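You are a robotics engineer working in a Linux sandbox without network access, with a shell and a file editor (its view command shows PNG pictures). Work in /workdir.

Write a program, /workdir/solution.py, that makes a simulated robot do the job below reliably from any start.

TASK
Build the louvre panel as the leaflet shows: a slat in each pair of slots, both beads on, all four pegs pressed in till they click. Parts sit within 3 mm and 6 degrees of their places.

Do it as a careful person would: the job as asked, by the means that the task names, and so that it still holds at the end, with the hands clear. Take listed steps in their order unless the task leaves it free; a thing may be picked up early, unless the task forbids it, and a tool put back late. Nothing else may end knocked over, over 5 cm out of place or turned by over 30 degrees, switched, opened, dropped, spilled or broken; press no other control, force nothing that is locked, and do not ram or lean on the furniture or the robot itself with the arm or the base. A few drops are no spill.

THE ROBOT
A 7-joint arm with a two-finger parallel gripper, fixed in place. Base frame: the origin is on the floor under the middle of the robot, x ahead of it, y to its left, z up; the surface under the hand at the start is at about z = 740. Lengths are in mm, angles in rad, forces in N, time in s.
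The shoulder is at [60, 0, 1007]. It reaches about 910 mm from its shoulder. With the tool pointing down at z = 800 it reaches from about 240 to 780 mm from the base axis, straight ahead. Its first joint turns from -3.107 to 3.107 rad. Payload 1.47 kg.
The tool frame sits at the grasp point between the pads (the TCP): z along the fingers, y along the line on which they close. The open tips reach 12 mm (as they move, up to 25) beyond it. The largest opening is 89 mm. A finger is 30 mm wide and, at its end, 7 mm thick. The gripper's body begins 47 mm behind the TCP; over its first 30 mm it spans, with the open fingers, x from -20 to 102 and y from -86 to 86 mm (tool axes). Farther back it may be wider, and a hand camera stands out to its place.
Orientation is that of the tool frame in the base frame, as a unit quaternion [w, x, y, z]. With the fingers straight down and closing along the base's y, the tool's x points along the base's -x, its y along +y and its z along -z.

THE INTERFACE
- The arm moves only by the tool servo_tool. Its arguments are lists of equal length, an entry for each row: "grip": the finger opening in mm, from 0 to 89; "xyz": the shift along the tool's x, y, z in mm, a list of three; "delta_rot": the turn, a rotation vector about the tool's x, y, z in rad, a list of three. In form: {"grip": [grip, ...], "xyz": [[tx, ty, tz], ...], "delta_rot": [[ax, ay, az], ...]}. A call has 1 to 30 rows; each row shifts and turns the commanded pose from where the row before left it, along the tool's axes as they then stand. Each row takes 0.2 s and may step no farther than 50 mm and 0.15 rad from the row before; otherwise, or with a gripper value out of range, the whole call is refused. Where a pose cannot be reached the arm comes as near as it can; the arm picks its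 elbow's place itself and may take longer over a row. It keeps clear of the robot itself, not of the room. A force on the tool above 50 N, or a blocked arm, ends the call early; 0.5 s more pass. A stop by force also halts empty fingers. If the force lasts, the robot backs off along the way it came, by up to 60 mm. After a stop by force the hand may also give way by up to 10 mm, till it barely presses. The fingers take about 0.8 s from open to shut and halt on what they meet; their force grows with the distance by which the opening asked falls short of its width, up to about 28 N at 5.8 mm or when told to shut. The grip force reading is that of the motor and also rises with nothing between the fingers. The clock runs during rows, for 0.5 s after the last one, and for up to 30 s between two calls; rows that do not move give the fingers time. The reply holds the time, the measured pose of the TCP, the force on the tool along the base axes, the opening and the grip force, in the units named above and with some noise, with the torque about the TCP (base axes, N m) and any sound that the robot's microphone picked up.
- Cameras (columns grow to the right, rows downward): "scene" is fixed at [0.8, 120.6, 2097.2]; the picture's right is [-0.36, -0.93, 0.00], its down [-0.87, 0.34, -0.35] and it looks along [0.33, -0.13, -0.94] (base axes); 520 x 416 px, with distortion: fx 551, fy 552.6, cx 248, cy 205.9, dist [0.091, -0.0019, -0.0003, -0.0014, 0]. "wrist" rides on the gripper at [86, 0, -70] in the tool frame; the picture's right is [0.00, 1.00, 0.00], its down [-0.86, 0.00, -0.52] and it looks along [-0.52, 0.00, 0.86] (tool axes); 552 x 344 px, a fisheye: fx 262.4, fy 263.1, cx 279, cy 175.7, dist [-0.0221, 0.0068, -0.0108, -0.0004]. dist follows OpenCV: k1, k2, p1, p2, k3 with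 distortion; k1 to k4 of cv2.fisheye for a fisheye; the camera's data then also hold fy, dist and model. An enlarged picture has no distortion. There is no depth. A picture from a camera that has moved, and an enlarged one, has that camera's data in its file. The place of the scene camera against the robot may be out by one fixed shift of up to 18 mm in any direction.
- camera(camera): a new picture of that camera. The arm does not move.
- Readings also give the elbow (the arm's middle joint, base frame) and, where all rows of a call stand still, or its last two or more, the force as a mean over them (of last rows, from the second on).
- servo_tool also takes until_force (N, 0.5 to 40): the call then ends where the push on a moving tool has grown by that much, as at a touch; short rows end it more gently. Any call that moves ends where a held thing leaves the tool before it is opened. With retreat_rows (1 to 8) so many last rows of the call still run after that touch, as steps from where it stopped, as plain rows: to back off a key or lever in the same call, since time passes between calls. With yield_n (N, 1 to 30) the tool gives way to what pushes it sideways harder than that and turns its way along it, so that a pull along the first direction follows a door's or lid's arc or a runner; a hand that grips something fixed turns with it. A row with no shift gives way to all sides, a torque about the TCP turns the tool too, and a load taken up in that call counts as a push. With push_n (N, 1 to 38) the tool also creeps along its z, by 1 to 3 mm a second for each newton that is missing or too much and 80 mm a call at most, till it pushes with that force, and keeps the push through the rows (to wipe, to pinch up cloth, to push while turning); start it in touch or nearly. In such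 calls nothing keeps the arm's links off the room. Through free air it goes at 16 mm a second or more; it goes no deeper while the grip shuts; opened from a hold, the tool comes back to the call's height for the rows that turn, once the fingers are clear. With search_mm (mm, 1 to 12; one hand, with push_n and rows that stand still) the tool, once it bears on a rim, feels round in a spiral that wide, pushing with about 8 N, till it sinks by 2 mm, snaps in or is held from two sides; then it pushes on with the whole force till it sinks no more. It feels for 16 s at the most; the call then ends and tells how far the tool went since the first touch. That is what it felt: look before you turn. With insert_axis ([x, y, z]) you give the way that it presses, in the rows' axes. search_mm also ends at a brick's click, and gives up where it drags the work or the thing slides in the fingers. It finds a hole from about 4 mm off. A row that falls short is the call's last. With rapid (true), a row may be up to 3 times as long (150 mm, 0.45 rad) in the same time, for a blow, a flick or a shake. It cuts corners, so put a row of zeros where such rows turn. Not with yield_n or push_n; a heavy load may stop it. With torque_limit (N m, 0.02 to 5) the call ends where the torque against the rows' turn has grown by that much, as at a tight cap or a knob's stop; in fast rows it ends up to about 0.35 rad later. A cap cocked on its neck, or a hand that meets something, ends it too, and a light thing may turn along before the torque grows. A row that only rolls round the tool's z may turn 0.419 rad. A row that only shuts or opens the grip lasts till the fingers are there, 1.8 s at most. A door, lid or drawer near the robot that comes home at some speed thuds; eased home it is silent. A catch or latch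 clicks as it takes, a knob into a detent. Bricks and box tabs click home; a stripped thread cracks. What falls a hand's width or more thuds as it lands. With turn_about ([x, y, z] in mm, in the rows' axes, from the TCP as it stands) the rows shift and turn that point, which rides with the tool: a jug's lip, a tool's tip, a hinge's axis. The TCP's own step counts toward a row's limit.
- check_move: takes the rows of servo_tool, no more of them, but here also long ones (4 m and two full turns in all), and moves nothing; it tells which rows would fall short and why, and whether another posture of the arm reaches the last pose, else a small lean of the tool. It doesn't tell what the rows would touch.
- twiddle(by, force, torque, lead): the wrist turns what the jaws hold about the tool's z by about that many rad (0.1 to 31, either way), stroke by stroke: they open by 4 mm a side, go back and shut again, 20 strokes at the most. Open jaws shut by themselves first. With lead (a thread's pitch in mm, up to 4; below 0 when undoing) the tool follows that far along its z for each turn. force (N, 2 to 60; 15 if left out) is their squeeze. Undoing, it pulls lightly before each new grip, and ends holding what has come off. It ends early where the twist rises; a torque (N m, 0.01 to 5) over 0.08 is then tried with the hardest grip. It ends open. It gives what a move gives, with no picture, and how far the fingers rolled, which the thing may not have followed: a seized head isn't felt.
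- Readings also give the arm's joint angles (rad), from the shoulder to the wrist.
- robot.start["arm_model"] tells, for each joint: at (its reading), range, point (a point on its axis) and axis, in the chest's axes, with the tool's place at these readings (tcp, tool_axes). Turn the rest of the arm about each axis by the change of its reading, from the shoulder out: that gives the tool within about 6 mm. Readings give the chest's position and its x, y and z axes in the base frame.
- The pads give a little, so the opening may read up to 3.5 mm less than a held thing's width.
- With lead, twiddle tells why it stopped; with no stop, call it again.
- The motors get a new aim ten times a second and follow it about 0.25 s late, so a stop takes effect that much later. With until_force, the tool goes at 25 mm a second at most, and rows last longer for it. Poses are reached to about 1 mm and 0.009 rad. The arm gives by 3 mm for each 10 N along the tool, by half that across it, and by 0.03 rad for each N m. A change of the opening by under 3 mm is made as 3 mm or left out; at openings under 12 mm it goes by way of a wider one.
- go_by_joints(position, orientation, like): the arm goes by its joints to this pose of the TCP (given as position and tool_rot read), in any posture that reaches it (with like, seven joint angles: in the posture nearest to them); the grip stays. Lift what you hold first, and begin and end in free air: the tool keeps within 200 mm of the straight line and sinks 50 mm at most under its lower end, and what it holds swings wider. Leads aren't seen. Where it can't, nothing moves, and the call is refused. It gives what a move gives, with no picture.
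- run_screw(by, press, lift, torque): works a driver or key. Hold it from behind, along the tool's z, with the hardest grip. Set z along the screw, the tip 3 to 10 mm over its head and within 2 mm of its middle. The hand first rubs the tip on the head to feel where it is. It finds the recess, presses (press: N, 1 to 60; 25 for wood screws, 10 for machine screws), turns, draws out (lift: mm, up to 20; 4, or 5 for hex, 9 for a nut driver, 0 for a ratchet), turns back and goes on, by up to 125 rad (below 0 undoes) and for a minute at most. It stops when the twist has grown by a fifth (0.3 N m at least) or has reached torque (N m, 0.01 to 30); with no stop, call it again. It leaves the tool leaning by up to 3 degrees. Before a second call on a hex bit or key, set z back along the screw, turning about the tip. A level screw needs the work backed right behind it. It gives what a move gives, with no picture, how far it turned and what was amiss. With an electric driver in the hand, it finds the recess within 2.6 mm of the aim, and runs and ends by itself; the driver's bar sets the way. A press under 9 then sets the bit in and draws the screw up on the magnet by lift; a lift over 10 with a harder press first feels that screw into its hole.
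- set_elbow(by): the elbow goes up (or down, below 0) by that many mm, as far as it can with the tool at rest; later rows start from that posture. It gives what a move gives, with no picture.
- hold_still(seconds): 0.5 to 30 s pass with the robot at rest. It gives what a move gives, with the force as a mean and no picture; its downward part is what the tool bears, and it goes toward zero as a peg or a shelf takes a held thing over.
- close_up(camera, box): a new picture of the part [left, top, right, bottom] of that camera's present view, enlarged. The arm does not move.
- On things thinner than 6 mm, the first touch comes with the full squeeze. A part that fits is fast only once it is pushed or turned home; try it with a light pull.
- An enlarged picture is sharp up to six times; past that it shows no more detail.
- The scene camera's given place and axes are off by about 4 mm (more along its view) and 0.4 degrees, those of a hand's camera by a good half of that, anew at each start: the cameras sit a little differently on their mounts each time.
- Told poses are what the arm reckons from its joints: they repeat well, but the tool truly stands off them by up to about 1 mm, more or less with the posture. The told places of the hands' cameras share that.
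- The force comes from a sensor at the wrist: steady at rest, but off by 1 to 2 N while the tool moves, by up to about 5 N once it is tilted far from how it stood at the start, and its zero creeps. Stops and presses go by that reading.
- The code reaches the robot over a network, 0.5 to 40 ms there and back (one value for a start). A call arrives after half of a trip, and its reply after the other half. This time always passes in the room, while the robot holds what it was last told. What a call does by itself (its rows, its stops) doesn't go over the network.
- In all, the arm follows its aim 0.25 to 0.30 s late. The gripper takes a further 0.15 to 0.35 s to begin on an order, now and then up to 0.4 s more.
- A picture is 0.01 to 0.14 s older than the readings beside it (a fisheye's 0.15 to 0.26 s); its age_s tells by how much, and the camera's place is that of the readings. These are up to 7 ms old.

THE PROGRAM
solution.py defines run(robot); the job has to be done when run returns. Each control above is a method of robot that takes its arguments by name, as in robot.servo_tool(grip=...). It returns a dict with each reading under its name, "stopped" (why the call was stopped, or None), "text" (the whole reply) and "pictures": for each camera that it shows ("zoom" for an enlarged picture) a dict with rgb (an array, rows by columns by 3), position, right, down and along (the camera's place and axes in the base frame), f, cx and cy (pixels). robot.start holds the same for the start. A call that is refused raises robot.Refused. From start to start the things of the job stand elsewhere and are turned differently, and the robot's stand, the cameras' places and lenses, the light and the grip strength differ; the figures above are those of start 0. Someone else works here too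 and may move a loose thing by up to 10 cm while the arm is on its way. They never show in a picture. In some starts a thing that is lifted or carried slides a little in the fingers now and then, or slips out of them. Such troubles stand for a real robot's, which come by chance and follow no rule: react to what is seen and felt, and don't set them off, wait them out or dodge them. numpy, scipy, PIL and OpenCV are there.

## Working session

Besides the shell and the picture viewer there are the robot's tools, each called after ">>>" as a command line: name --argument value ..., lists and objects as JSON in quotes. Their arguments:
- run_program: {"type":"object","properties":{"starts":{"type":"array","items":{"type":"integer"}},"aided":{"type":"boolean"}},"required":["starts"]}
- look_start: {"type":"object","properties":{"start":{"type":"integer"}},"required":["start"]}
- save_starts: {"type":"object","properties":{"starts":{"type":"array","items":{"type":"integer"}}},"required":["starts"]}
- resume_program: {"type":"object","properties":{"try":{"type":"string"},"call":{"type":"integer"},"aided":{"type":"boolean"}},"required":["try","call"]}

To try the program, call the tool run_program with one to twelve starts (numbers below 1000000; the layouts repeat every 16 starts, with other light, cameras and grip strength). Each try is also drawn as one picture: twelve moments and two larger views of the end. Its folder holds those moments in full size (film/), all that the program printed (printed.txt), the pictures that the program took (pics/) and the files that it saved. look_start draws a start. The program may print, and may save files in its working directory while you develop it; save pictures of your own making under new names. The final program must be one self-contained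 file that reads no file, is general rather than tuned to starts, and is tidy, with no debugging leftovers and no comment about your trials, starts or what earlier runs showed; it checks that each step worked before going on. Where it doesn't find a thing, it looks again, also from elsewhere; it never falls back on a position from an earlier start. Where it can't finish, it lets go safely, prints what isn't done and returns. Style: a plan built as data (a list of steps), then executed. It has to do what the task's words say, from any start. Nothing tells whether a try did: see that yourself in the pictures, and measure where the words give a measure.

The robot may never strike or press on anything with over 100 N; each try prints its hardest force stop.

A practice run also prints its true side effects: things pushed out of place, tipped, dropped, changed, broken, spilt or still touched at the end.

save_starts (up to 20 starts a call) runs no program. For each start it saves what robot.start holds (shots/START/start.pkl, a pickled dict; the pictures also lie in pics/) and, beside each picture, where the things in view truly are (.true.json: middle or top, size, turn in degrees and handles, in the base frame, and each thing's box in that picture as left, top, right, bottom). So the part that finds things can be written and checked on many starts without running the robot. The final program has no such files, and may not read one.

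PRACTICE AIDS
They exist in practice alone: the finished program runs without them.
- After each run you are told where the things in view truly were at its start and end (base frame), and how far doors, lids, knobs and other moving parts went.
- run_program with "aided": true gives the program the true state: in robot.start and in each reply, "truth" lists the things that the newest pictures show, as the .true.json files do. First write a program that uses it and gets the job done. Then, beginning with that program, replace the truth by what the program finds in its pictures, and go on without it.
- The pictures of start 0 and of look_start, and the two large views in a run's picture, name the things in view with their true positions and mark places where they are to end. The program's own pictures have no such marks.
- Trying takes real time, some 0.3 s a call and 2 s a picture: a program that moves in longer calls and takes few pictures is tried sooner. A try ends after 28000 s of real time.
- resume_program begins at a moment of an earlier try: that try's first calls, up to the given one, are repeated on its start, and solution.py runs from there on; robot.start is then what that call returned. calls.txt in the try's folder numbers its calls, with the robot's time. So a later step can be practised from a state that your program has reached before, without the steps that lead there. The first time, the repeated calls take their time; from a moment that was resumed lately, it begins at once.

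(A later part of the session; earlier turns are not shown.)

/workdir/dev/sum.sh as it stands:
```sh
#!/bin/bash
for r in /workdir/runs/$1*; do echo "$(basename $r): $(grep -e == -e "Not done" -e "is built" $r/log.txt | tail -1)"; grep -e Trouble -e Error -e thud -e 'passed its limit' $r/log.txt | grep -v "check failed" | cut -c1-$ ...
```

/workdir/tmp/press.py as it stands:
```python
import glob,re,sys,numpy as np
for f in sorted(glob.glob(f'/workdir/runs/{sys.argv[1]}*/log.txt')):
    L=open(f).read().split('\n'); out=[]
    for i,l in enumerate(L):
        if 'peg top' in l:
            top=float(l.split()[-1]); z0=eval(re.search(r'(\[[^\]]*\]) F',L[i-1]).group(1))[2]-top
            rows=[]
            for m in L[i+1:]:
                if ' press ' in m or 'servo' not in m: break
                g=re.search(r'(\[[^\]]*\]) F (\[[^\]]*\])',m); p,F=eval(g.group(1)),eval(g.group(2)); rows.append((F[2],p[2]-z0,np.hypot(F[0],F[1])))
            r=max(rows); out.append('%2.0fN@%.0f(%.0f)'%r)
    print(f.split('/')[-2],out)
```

>>> run_program --starts '[3012,3013,3014,3015,3016,3017,3018,3019,3020,3021,3022,3023]' --aided true

```text
start 3012: the program ran to its end; ended at 1009 s after 703 calls; force stops 0; side effects: none; picture: runs/048_start3012/film.png
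truly, at the start (base frame, mm): louvre slat middle [631.0, 464.0, 763.0], turned -91.0 degrees; louvre slat middle [630.0, 432.0, 763.0], turned -91.0 degrees; louvre slat middle [630.0, 400.0, 763.0], turned -91.0 degrees; louvre slat middle [629.0, 368.0, 763.0], turned -91.0 degrees; louvre slat middle [628.0, 336.0, 763.0], turned -91.0 degrees; louvre slat middle [627.0, 304.0, 763.0], turned -91.0 degrees; louvre slat middle [627.0, 272.0, 763.0], turned -91.0 degrees; louvre bead middle [560.0, -199.0, 747.0], turned -12.0 degrees; louvre bead middle [455.0, -421.0, 747.0], turned 88.0 degrees; bead peg middle [721.0, -434.0, 746.0], turned -27.0 degrees; bead peg middle [736.0, -173.0, 746.0], turned -135.0 degrees; bead peg middle [701.0, -291.0, 746.0], turned -110.0 degrees; bead peg middle [451.0, -54.0, 746.0], turned -145.0 degrees; louvre frame middle [621.0, 33.0, 759.0], turned -91.0 degrees
truly, at the end (base frame, mm): louvre slat middle [618.0, -74.0, 759.0], turned -92.0 degrees; louvre slat middle [619.0, -38.0, 759.0], turned -92.0 degrees; louvre slat middle [620.0, -2.0, 759.0], turned -92.0 degrees; louvre slat middle [621.0, 34.0, 759.0], turned -92.0 degrees; louvre slat middle [622.0, 70.0, 759.0], turned -92.0 degrees; louvre slat middle [623.0, 106.0, 759.0], turned -92.0 degrees; louvre slat middle [623.0, 142.0, 759.0], turned -92.0 degrees; louvre bead middle [695.0, 32.0, 782.0], turned -92.0 degrees; louvre bead middle [547.0, 35.0, 782.0], turned 88.0 degrees; bead peg middle [696.0, -69.0, 782.0], turned -135.0 degrees; bead peg middle [702.0, 131.0, 782.0], turned 178.0 degrees; bead peg middle [540.0, -64.0, 783.0], turned 59.0 degrees; bead peg middle [546.0, 136.0, 782.0], turned 178.0 degrees; louvre frame middle [621.0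, 33.0, 759.0], turned -92.0 degrees; leaflet middle [955.0, -84.0, 873.0], turned -90.0 degrees

start 3013: the program ran to its end; ended at 922 s after 639 calls; force stops 0; side effects: none; picture: runs/048_start3013/film.png
truly, at the start (base frame, mm): louvre slat middle [472.0, 324.0, 763.0], turned -91.0 degrees; louvre slat middle [471.0, 292.0, 763.0], turned -91.0 degrees; louvre slat middle [470.0, 260.0, 763.0], turned -91.0 degrees; louvre slat middle [469.0, 228.0, 763.0], turned -91.0 degrees; louvre slat middle [469.0, 196.0, 763.0], turned -91.0 degrees; louvre slat middle [468.0, 164.0, 763.0], turned -91.0 degrees; louvre slat middle [467.0, 132.0, 763.0], turned -91.0 degrees; louvre bead middle [395.0, -341.0, 747.0], turned -17.0 degrees; louvre bead middle [439.0, -577.0, 747.0], turned -170.0 degrees; bead peg middle [628.0, -434.0, 746.0], turned -154.0 degrees; bead peg middle [291.0, -95.0, 746.0], turned -180.0 degrees; bead peg middle [666.0, -358.0, 746.0], turned -52.0 degrees; bead peg middle [629.0, -166.0, 746.0], turned 87.0 degrees; louvre frame middle [461.0, -107.0, 759.0], turned -91.0 degrees
truly, at the end (base frame, mm): louvre slat middle [459.0, -214.0, 759.0], turned -92.0 degrees; louvre slat middle [460.0, -178.0, 759.0], turned -92.0 degrees; louvre slat middle [461.0, -142.0, 759.0], turned -92.0 degrees; louvre slat middle [462.0, -106.0, 759.0], turned -92.0 degrees; louvre slat middle [463.0, -70.0, 759.0], turned -92.0 degrees; louvre slat middle [463.0, -34.0, 759.0], turned -92.0 degrees; louvre slat middle [465.0, 2.0, 759.0], turned -92.0 degrees; louvre bead middle [535.0, -109.0, 782.0], turned -92.0 degrees; louvre bead middle [388.0, -105.0, 782.0], turned 88.0 degrees; bead peg middle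 [537.0, -208.0, 782.0], turned 29.0 degrees; bead peg middle [387.0, -4.0, 783.0], turned 15.0 degrees; bead peg middle [381.0, -204.0, 782.0], turned -47.0 degrees; bead peg middle [543.0, -9.0, 782.0], turned 90.0 degrees; louvre frame middle [462.0, -106.0, 759.0], turned -92.0 degrees; leaflet middle [807.0, -54.0, 873.0], turned -89.0 degrees

start 3014: the program ran to its end; ended at 779 s after 543 calls; force stops 0; side effects: none; picture: runs/048_start3014/film.png
truly, at the start (base frame, mm): louvre slat middle [460.0, 403.0, 763.0], turned -90.0 degrees; louvre slat middle [460.0, 371.0, 763.0], turned -90.0 degrees; louvre slat middle [459.0, 339.0, 763.0], turned -90.0 degrees; louvre slat middle [459.0, 307.0, 763.0], turned -90.0 degrees; louvre slat middle [459.0, 275.0, 763.0], turned -90.0 degrees; louvre slat middle [459.0, 243.0, 763.0], turned -90.0 degrees; louvre slat middle [459.0, 211.0, 763.0], turned -90.0 degrees; louvre bead middle [491.0, -261.0, 747.0], turned -177.0 degrees; louvre bead middle [594.0, -448.0, 747.0], turned 69.0 degrees; bead peg middle [320.0, -423.0, 746.0], turned -18.0 degrees; bead peg middle [630.0, -192.0, 746.0], turned 116.0 degrees; bead peg middle [319.0, -492.0, 746.0], turned -169.0 degrees; bead peg middle [475.0, -506.0, 746.0], turned 108.0 degrees; louvre frame middle [459.0, -28.0, 759.0], turned -90.0 degrees
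truly, at the end (base frame, mm): louvre slat middle [458.0, -135.0, 759.0], turned -90.0 degrees; louvre slat middle [458.0, -99.0, 759.0], turned -90.0 degrees; louvre slat middle [459.0, -63.0, 759.0], turned -90.0 degrees; louvre slat middle [459.0, -27.0, 759.0], turned -90.0 degrees; louvre slat middle [458.0, 9.0, 759.0], turned -90.0 degrees; louvre slat middle [459.0, 45.0, 759.0], turned -90.0 degrees; louvre slat middle [459.0, 81.0, 759.0], turned -90.0 degrees; louvre bead middle [532.0, -28.0, 782.0], turned -90.0 degrees; louvre bead middle [385.0, -27.0, 782.0], turned 90.0 degrees; bead peg middle [537.0, 72.0, 782.0], turned -89.0 degrees; bead peg middle [381.0, 73.0, 782.0], turned 29.0 degrees; bead peg middle [380.0, -127.0, 782.0], turned -30.0 degrees; bead peg middle [536.0, -128.0, 782.0], turned 1.0 degrees; louvre frame middle [458.0, -28.0, 759.0], turned -90.0 degrees; leaflet middle [799.0, -1.0, 873.0], turned -84.0 degrees

start 3015: the program ran to its end; ended at 883 s after 606 calls; force stops 0; side effects: none; picture: runs/048_start3015/film.png
truly, at the start (base frame, mm): louvre slat middle [510.0, 305.0, 763.0], turned -95.0 degrees; louvre slat middle [508.0, 273.0, 763.0], turned -95.0 degrees; louvre slat middle [505.0, 241.0, 763.0], turned -95.0 degrees; louvre slat middle [502.0, 209.0, 763.0], turned -95.0 degrees; louvre slat middle [499.0, 177.0, 763.0], turned -95.0 degrees; louvre slat middle [496.0, 145.0, 763.0], turned -95.0 degrees; louvre slat middle [493.0, 113.0, 763.0], turned -95.0 degrees; louvre bead middle [301.0, -351.0, 747.0], turned 90.0 degrees; louvre bead middle [566.0, -457.0, 747.0], turned 175.0 degrees; bead peg middle [399.0, -400.0, 746.0], turned 41.0 degrees; bead peg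 middle [546.0, -533.0, 746.0], turned 142.0 degrees; bead peg middle [630.0, -341.0, 746.0], turned -40.0 degrees; bead peg middle [594.0, -554.0, 746.0], turned 102.0 degrees; louvre frame middle [472.0, -125.0, 759.0], turned -95.0 degrees; leaflet middle [834.0, -160.0, 873.0], turned -81.0 degrees
truly, at the end (base frame, mm): louvre slat middle [462.0, -232.0, 759.0], turned -96.0 degrees; louvre slat middle [465.0, -196.0, 759.0], turned -96.0 degrees; louvre slat middle [469.0, -161.0, 759.0], turned -96.0 degrees; louvre slat middle [472.0, -125.0, 759.0], turned -96.0 degrees; louvre slat middle [476.0, -89.0, 759.0], turned -96.0 degrees; louvre slat middle [479.0, -53.0, 759.0], turned -96.0 degrees; louvre slat middle [483.0, -17.0, 759.0], turned -96.0 degrees; louvre bead middle [399.0, -118.0, 782.0], turned 84.0 degrees; louvre bead middle [545.0, -132.0, 782.0], turned -96.0 degrees; bead peg middle [559.0, -33.0, 782.0], turned -76.0 degrees; bead peg middle [384.0, -217.0, 782.0], turned -165.0 degrees; bead peg middle [404.0, -18.0, 783.0], turned 15.0 degrees; bead peg middle [540.0, -232.0, 782.0], turned 90.0 degrees; louvre frame middle [472.0, -125.0, 759.0], turned -96.0 degrees; leaflet middle [834.0, -160.0, 873.0], turned -81.0 degrees

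start 3016: the program ran to its end; ended at 759 s after 449 calls; force stops 0; side effects: none; picture: runs/048_start3016/film.png
truly, at the start (base frame, mm): louvre slat middle [505.0, 408.0, 763.0], turned -91.0 degrees; louvre slat middle [504.0, 376.0, 763.0], turned -91.0 degrees; louvre slat middle [503.0, 344.0, 763.0], turned -91.0 degrees; louvre slat middle [502.0, 312.0, 763.0], turned -91.0 degrees; louvre slat middle [502.0, 280.0, 763.0], turned -91.0 degrees; louvre slat middle [501.0, 248.0, 763.0], turned -91.0 degrees; louvre slat middle [500.0, 216.0, 763.0], turned -91.0 degrees; louvre bead middle [503.0, -248.0, 747.0], turned -178.0 degrees; louvre bead middle [663.0, -332.0, 747.0], turned 176.0 degrees; bead peg middle [326.0, -308.0, 746.0], turned -167.0 degrees; bead peg middle [379.0, -308.0, 746.0], turned 67.0 degrees; bead peg middle [478.0, -321.0, 746.0], turned -133.0 degrees; bead peg middle [617.0, -145.0, 746.0], turned -29.0 degrees; louvre frame middle [495.0, -23.0, 759.0], turned -91.0 degrees
truly, at the end (base frame, mm): louvre slat middle [505.0, 408.0, 763.0], turned -91.0 degrees; louvre slat middle [504.0, 376.0, 763.0], turned -91.0 degrees; louvre slat middle [500.0, 216.0, 763.0], turned 88.0 degrees; louvre slat middle [502.0, -29.0, 779.0], turned -93.0 degrees; louvre slat middle [496.0, 14.0, 759.0], turned -92.0 degrees; louvre slat middle [497.0, 50.0, 759.0], turned -92.0 degrees; louvre slat middle [498.0, 86.0, 759.0], turned -92.0 degrees; louvre bead middle [503.0, -248.0, 747.0], turned -178.0 degrees; louvre bead middle [663.0, -332.0, 747.0], turned 176.0 degrees; bead peg middle [326.0, -308.0, 746.0], turned -167.0 degrees; bead peg middle [379.0, -308.0, 746.0], turned 67.0 degrees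; bead peg middle [478.0, -321.0, 746.0], turned -133.0 degrees; bead peg middle [617.0, -145.0, 746.0], turned -29.0 degrees; louvre frame middle [495.0, -22.0, 759.0], turned -92.0 degrees; leaflet middle [820.0, -35.0, 873.0], turned -107.0 degrees

start 3017: the program ran to its end; ended at 929 s after 642 calls; force stops 0; side effects: none; picture: runs/048_start3017/film.png
truly, at the start (base frame, mm): louvre slat middle [495.0, 399.0, 763.0], turned -92.0 degrees; louvre slat middle [494.0, 367.0, 763.0], turned -92.0 degrees; louvre slat middle [493.0, 335.0, 763.0], turned -92.0 degrees; louvre slat middle [492.0, 303.0, 763.0], turned -92.0 degrees; louvre slat middle [491.0, 271.0, 763.0], turned -92.0 degrees; louvre slat middle [490.0, 239.0, 763.0], turned -92.0 degrees; louvre slat middle [489.0, 207.0, 763.0], turned -92.0 degrees; louvre bead middle [413.0, -282.0, 747.0], turned 175.0 degrees; louvre bead middle [614.0, -126.0, 747.0], turned -94.0 degrees; bead peg middle [337.0, -360.0, 746.0], turned -127.0 degrees; bead peg middle [521.0, -391.0, 746.0], turned -167.0 degrees; bead peg middle [623.0, -453.0, 746.0], turned -129.0 degrees; bead peg middle [305.0, -219.0, 746.0], turned 171.0 degrees; louvre frame middle [482.0, -32.0, 759.0], turned -92.0 degrees
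truly, at the end (base frame, mm): louvre slat middle [478.0, -139.0, 759.0], turned -92.0 degrees; louvre slat middle [479.0, -103.0, 759.0], turned -92.0 degrees; louvre slat middle [480.0, -67.0, 759.0], turned -92.0 degrees; louvre slat middle [481.0, -31.0, 759.0], turned -92.0 degrees; louvre slat middle [482.0, 5.0, 759.0], turned -92.0 degrees; louvre slat middle [483.0, 41.0, 759.0], turned -92.0 degrees; louvre slat middle [484.0, 77.0, 759.0], turned -92.0 degrees; louvre bead middle [408.0, -29.0, 782.0], turned 88.0 degrees; louvre bead middle [555.0, -33.0, 782.0], turned -92.0 degrees; bead peg middle [562.0, 67.0, 782.0], turned -91.0 degrees; bead peg middle [556.0, -133.0, 783.0], turned 60.0 degrees; bead peg middle [400.0, -129.0, 782.0], turned -1.0 degrees; bead peg middle [406.0, 71.0, 781.0], turned 149.0 degrees; louvre frame middle [481.0, -31.0, 759.0], turned -92.0 degrees; leaflet middle [804.0, -31.0, 873.0], turned -81.0 degrees

start 3018: the program ran to its end; ended at 917 s after 612 calls; force stops 0; side effects: none; picture: runs/048_start3018/film.png
truly, at the start (base frame, mm): louvre slat middle [533.0, 530.0, 763.0], turned -88.0 degrees; louvre slat middle [534.0, 498.0, 763.0], turned -88.0 degrees; louvre slat middle [535.0, 466.0, 763.0], turned -88.0 degrees; louvre slat middle [537.0, 434.0, 763.0], turned -88.0 degrees; louvre slat middle [538.0, 402.0, 763.0], turned -88.0 degrees; louvre slat middle [539.0, 370.0, 763.0], turned -88.0 degrees; louvre slat middle [541.0, 338.0, 763.0], turned -88.0 degrees; louvre bead middle [400.0, 28.0, 747.0], turned -99.0 degrees; louvre bead middle [489.0, -194.0, 747.0], turned 161.0 degrees; bead peg middle [645.0, -340.0, 746.0], turned -103.0 degrees; bead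 peg middle [661.0, -267.0, 746.0], turned -175.0 degrees; bead peg middle [512.0, -393.0, 746.0], turned -102.0 degrees; bead peg middle [708.0, -19.0, 746.0], turned -21.0 degrees; louvre frame middle [550.0, 99.0, 759.0], turned -88.0 degrees
truly, at the end (base frame, mm): louvre slat middle [554.0, -8.0, 759.0], turned -88.0 degrees; louvre slat middle [552.0, 28.0, 759.0], turned -88.0 degrees; louvre slat middle [551.0, 64.0, 759.0], turned -88.0 degrees; louvre slat middle [549.0, 100.0, 759.0], turned -88.0 degrees; louvre slat middle [549.0, 136.0, 759.0], turned -88.0 degrees; louvre slat middle [547.0, 172.0, 759.0], turned -88.0 degrees; louvre slat middle [546.0, 208.0, 759.0], turned -88.0 degrees; louvre bead middle [476.0, 97.0, 782.0], turned 92.0 degrees; louvre bead middle [623.0, 101.0, 782.0], turned -88.0 degrees; bead peg middle [475.0, -3.0, 782.0], turned -180.0 degrees; bead peg middle [624.0, 202.0, 782.0], turned 135.0 degrees; bead peg middle [631.0, 2.0, 782.0], turned 135.0 degrees; bead peg middle [468.0, 197.0, 782.0], turned -60.0 degrees; louvre frame middle [549.0, 99.0, 759.0], turned -88.0 degrees; leaflet middle [850.0, 128.0, 873.0], turned -87.0 degrees

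start 3019: the program ran to its end; ended at 1193 s after 818 calls; force stops 0; side effects: none; picture: runs/048_start3019/film.png
truly, at the start (base frame, mm): louvre slat middle [162.0, 656.0, 763.0], turned -46.0 degrees; louvre slat middle [184.0, 633.0, 763.0], turned -46.0 degrees; louvre slat middle [207.0, 609.0, 763.0], turned -46.0 degrees; louvre slat middle [229.0, 586.0, 763.0], turned -46.0 degrees; louvre slat middle [251.0, 563.0, 763.0], turned -46.0 degrees; louvre slat middle [273.0, 540.0, 763.0], turned -46.0 degrees; louvre slat middle [295.0, 517.0, 763.0], turned -46.0 degrees; louvre bead middle [618.0, 166.0, 747.0], turned -139.0 degrees; louvre bead middle [647.0, 95.0, 747.0], turned 46.0 degrees; bead peg middle [868.0, 99.0, 746.0], turned 118.0 degrees; bead peg middle [780.0, 252.0, 746.0], turned -17.0 degrees; bead peg middle [795.0, 144.0, 746.0], turned 15.0 degrees; bead peg middle [611.0, -73.0, 746.0], turned 169.0 degrees; louvre frame middle [460.0, 344.0, 759.0], turned -46.0 degrees
truly, at the end (base frame, mm): louvre slat middle [533.0, 266.0, 759.0], turned -46.0 degrees; louvre slat middle [508.0, 292.0, 759.0], turned -46.0 degrees; louvre slat middle [484.0, 319.0, 759.0], turned -46.0 degrees; louvre slat middle [458.0, 344.0, 759.0], turned -46.0 degrees; louvre slat middle [433.0, 370.0, 759.0], turned -46.0 degrees; louvre slat middle [409.0, 397.0, 759.0], turned -46.0 degrees; louvre slat middle [384.0, 423.0, 759.0], turned -46.0 degrees; louvre bead middle [513.0, 395.0, 782.0], turned -46.0 degrees; louvre bead middle [405.0, 294.0, 782.0], turned 134.0 degrees; bead peg middle [584.0, 326.0, 782.0], turned -111.0 degrees; bead peg middle [333.0, 363.0, 782.0], turned 60.0 degrees; bead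 peg middle [446.0, 470.0, 783.0], turned -168.0 degrees; bead peg middle [471.0, 218.0, 782.0], turned 120.0 degrees; louvre frame middle [459.0, 344.0, 759.0], turned -46.0 degrees; leaflet middle [747.0, 545.0, 873.0], turned -57.0 degrees

start 3020: the program ran to its end; ended at 778 s after 532 calls; force stops 1, the hardest at 221 N; side effects: none; picture: runs/048_start3020/film.png
truly, at the start (base frame, mm): louvre slat middle [477.0, 489.0, 763.0], turned -93.0 degrees; louvre slat middle [475.0, 457.0, 763.0], turned -93.0 degrees; louvre slat middle [474.0, 425.0, 763.0], turned -93.0 degrees; louvre slat middle [472.0, 394.0, 763.0], turned -93.0 degrees; louvre slat middle [470.0, 362.0, 763.0], turned -93.0 degrees; louvre slat middle [468.0, 330.0, 763.0], turned -93.0 degrees; louvre slat middle [466.0, 298.0, 763.0], turned -93.0 degrees; louvre bead middle [382.0, -174.0, 747.0], turned -176.0 degrees; louvre bead middle [713.0, -293.0, 747.0], turned 122.0 degrees; bead peg middle [528.0, -449.0, 746.0], turned -88.0 degrees; bead peg middle [361.0, -235.0, 746.0], turned 60.0 degrees; bead peg middle [289.0, -251.0, 746.0], turned 178.0 degrees; bead peg middle [575.0, -42.0, 746.0], turned -170.0 degrees; louvre frame middle [453.0, 59.0, 759.0], turned -93.0 degrees; leaflet middle [775.0, 128.0, 873.0], turned -77.0 degrees
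truly, at the end (base frame, mm): louvre slat middle [447.0, -48.0, 759.0], turned -93.0 degrees; louvre slat middle [450.0, 24.0, 759.0], turned -93.0 degrees; louvre slat middle [449.0, -12.0, 759.0], turned -93.0 degrees; louvre slat middle [453.0, 60.0, 759.0], turned -93.0 degrees; louvre slat middle [454.0, 96.0, 759.0], turned -93.0 degrees; louvre slat middle [456.0, 132.0, 759.0], turned -93.0 degrees; louvre slat middle [458.0, 168.0, 759.0], turned -93.0 degrees; louvre bead middle [379.0, 63.0, 782.0], turned 87.0 degrees; louvre bead middle [526.0, 56.0, 782.0], turned -93.0 degrees; bead peg middle [525.0, -44.0, 782.0], turned 16.0 degrees; bead peg middle [536.0, 155.0, 782.0], turned 119.0 degrees; bead peg middle [369.0, -36.0, 781.0], turned 17.0 degrees; bead peg middle [380.0, 164.0, 782.0], turned 44.0 degrees; louvre frame middle [452.0, 60.0, 759.0], turned -93.0 degrees; leaflet middle [775.0, 128.0, 873.0], turned -77.0 degrees

start 3021: the program ran to its end; ended at 925 s after 629 calls; force stops 0; side effects: none; picture: runs/048_start3021/film.png
truly, at the start (base frame, mm): louvre slat middle [534.0, 482.0, 763.0], turned -90.0 degrees; louvre slat middle [534.0, 450.0, 763.0], turned -90.0 degrees; louvre slat middle [533.0, 418.0, 763.0], turned -90.0 degrees; louvre slat middle [533.0, 386.0, 763.0], turned -90.0 degrees; louvre slat middle [533.0, 354.0, 763.0], turned -90.0 degrees; louvre slat middle [533.0, 322.0, 763.0], turned -90.0 degrees; louvre slat middle [533.0, 290.0, 763.0], turned -90.0 degrees; louvre bead middle [536.0, -291.0, 747.0], turned 177.0 degrees; louvre bead middle [631.0, -206.0, 747.0], turned 12.0 degrees; bead peg middle [470.0, -406.0, 746.0], turned 139.0 degrees; bead peg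 middle [389.0, -224.0, 746.0], turned 158.0 degrees; bead peg middle [580.0, -413.0, 746.0], turned 168.0 degrees; bead peg middle [395.0, -468.0, 746.0], turned 155.0 degrees
truly, at the end (base frame, mm): louvre slat middle [531.0, -57.0, 759.0], turned -91.0 degrees; louvre slat middle [531.0, -21.0, 759.0], turned -91.0 degrees; louvre slat middle [532.0, 15.0, 759.0], turned -91.0 degrees; louvre slat middle [532.0, 51.0, 759.0], turned -91.0 degrees; louvre slat middle [533.0, 87.0, 759.0], turned -91.0 degrees; louvre slat middle [533.0, 123.0, 759.0], turned -91.0 degrees; louvre slat middle [533.0, 159.0, 759.0], turned -91.0 degrees; louvre bead middle [458.0, 51.0, 782.0], turned 89.0 degrees; louvre bead middle [605.0, 50.0, 782.0], turned -91.0 degrees; bead peg middle [452.0, -48.0, 782.0], turned 15.0 degrees; bead peg middle [455.0, 152.0, 781.0], turned 30.0 degrees; bead peg middle [611.0, 150.0, 782.0], turned 148.0 degrees; bead peg middle [608.0, -50.0, 782.0], turned -60.0 degrees; louvre frame middle [532.0, 51.0, 759.0], turned -91.0 degrees; leaflet middle [883.0, 103.0, 873.0], turned -87.0 degrees

start 3022: the program ran to its end; ended at 882 s after 621 calls; force stops 1, the hardest at 50 N; side effects: none; picture: runs/048_start3022/film.png
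truly, at the start (base frame, mm): louvre slat middle [609.0, 386.0, 763.0], turned -97.0 degrees; louvre slat middle [605.0, 355.0, 763.0], turned -97.0 degrees; louvre slat middle [601.0, 323.0, 763.0], turned -97.0 degrees; louvre slat middle [597.0, 291.0, 763.0], turned -97.0 degrees; louvre slat middle [594.0, 259.0, 763.0], turned -97.0 degrees; louvre slat middle [590.0, 227.0, 763.0], turned -97.0 degrees; louvre slat middle [586.0, 196.0, 763.0], turned -97.0 degrees; louvre bead middle [488.0, -266.0, 747.0], turned 163.0 degrees; louvre bead middle [511.0, -338.0, 747.0], turned -7.0 degrees; bead peg middle [789.0, -347.0, 746.0], turned -28.0 degrees; bead peg middle [403.0, -520.0, 746.0], turned -40.0 degrees; bead peg middle [525.0, -516.0, 746.0], turned -66.0 degrees; bead peg middle [438.0, -375.0, 746.0], turned -165.0 degrees; louvre frame middle [557.0, -42.0, 759.0], turned -97.0 degrees
truly, at the end (base frame, mm): louvre slat middle [544.0, -149.0, 759.0], turned -97.0 degrees; louvre slat middle [548.0, -114.0, 759.0], turned -97.0 degrees; louvre slat middle [552.0, -78.0, 759.0], turned -97.0 degrees; louvre slat middle [557.0, -42.0, 759.0], turned -97.0 degrees; louvre slat middle [561.0, -6.0, 759.0], turned -97.0 degrees; louvre slat middle [566.0, 29.0, 759.0], turned -97.0 degrees; louvre slat middle [570.0, 65.0, 759.0], turned -97.0 degrees; louvre bead middle [483.0, -34.0, 782.0], turned 83.0 degrees; louvre bead middle [630.0, -51.0, 782.0], turned -97.0 degrees; bead peg middle [646.0, 48.0, 783.0], turned -107.0 degrees; bead peg middle [622.0, -151.0, 783.0], turned -151.0 degrees; bead peg middle [467.0, -132.0, 781.0], turned -31.0 degrees; bead peg middle [491.0, 66.0, 782.0], turned 10.0 degrees; louvre frame middle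 [556.0, -42.0, 759.0], turned -97.0 degrees; leaflet middle [817.0, 10.0, 873.0], turned -106.0 degrees

start 3023: the program ran to its end; ended at 799 s after 564 calls; force stops 0; side effects: none; picture: runs/048_start3023/film.png
truly, at the start (base frame, mm): louvre slat middle [490.0, 268.0, 763.0], turned -97.0 degrees; louvre slat middle [486.0, 236.0, 763.0], turned -97.0 degrees; louvre slat middle [482.0, 205.0, 763.0], turned -97.0 degrees; louvre slat middle [478.0, 173.0, 763.0], turned -97.0 degrees; louvre slat middle [474.0, 141.0, 763.0], turned -97.0 degrees; louvre slat middle [470.0, 109.0, 763.0], turned -97.0 degrees; louvre slat middle [466.0, 78.0, 763.0], turned -97.0 degrees; louvre bead middle [352.0, -392.0, 747.0], turned 175.0 degrees; louvre bead middle [374.0, -448.0, 747.0], turned -9.0 degrees; bead peg middle [275.0, -150.0, 746.0], turned -113.0 degrees; bead peg middle [448.0, -360.0, 746.0], turned -139.0 degrees; bead peg middle [218.0, -492.0, 746.0], turned 113.0 degrees; bead peg middle [541.0, -384.0, 746.0], turned -58.0 degrees; louvre frame middle [438.0, -160.0, 759.0], turned -97.0 degrees
truly, at the end (base frame, mm): louvre slat middle [423.0, -266.0, 759.0], turned -97.0 degrees; louvre slat middle [428.0, -231.0, 759.0], turned -97.0 degrees; louvre slat middle [433.0, -195.0, 759.0], turned -97.0 degrees; louvre slat middle [438.0, -159.0, 759.0], turned -97.0 degrees; louvre slat middle [442.0, -124.0, 759.0], turned -97.0 degrees; louvre slat middle [447.0, -88.0, 759.0], turned -97.0 degrees; louvre slat middle [451.0, -52.0, 759.0], turned -97.0 degrees; louvre bead middle [511.0, -169.0, 782.0], turned -97.0 degrees; louvre bead middle [365.0, -151.0, 782.0], turned 83.0 degrees; bead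 peg middle [373.0, -50.0, 783.0], turned -30.0 degrees; bead peg middle [528.0, -70.0, 781.0], turned 0.0 degrees; bead peg middle [502.0, -269.0, 782.0], turned 74.0 degrees; bead peg middle [347.0, -249.0, 782.0], turned 180.0 degrees; louvre frame middle [437.0, -160.0, 759.0], turned -97.0 degrees; leaflet middle [776.0, -237.0, 873.0], turned -100.0 degrees
```

```bash
cd /workdir && N=12 W=150 ./dev/sum.sh 048; python3 tmp/press.py 048
```

```text
048_start3012: [703] The panel is built.
    [301] Trouble: the bead left the fingers
048_start3013: [639] The panel is built.
048_start3014: [543] The panel is built.
048_start3015: [605] The panel is built.
048_start3016: [449] Not done: fit slat 4, fit slat 5, fit slat 6, fit slat 7, fit bead 1, fit bead 2, fit peg 1, fit peg 2, fit peg 3, fit peg 4
    [147] Trouble: the slat left the fingers
    [217] Trouble: the slat left the fingers
    [284] Trouble: the slat cannot be made out in the fingers
    [329] Trouble: the slat cannot be made out in the fingers
    [374] Trouble: the slat cannot be made out in the fingers
    [419] Trouble: the slat cannot be made out in the fingers
048_start3017: [642] The panel is built.
048_start3018: [611] The panel is built.
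048_start3019: [818] The panel is built.
    [251] Trouble: a move fell short
    [309] Trouble: the bead left the fingers
    [334] Trouble: the fingers missed the bead
    [353] Trouble: the fingers missed the bead
    [372] Trouble: the fingers missed the bead
    [554] Trouble: the peg left the fingers
048_start3020: [531] The panel is built.
    [249] . servo t 369.1 [446.9, -52.0, 798.5] F [0.4, 0.3, 1.4] w 0.0 touch stopped in row 8: the force on the tool passed its limit at 221 N (the readi
048_start3021: [628] The panel is built.
    [555] Trouble: the peg left the fingers
048_start3022: [621] The panel is built.
    [192] Trouble: the slat left the fingers
    [280] . servo t 401.8 [544.2, -153.6, 797.7] F [-0.3, 0.7, 1.2] w 0.0 touch stopped in row 8: the force on the tool passed its limit at 50 N (the read
048_start3023: [563] The panel is built.
048_start3012 ['16N@7(3)', '17N@7(3)', '15N@7(3)', '13N@7(2)']
048_start3013 ['18N@7(3)', '15N@7(3)', '15N@7(2)', '10N@6(2)']
048_start3014 ['17N@8(3)', '16N@8(3)', '15N@8(3)', '11N@-1(4)']
048_start3015 ['16N@7(3)', '14N@7(2)', '18N@7(3)', '18N@7(2)']
048_start3016 []
048_start3017 ['16N@7(3)', '17N@7(2)', '15N@7(1)', '16N@7(2)']
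048_start3018 ['10N@-1(1)', '10N@2(3)', '15N@7(2)', '12N@-1(3)']
048_start3019 ['10N@6(2)', '16N@7(3)', '14N@7(3)', '17N@7(5)']
048_start3020 ['13N@7(2)', '11N@-1(3)', '13N@-1(3)', '12N@7(2)']
048_start3021 ['11N@-2(2)', '16N@7(1)', '11N@1(1)', '11N@-1(2)']
048_start3022 ['16N@7(3)', '10N@2(2)', '18N@7(3)', '11N@6(3)']
048_start3023 ['13N@8(2)', '17N@7(3)', '12N@-1(1)', '14N@-1(4)']
```

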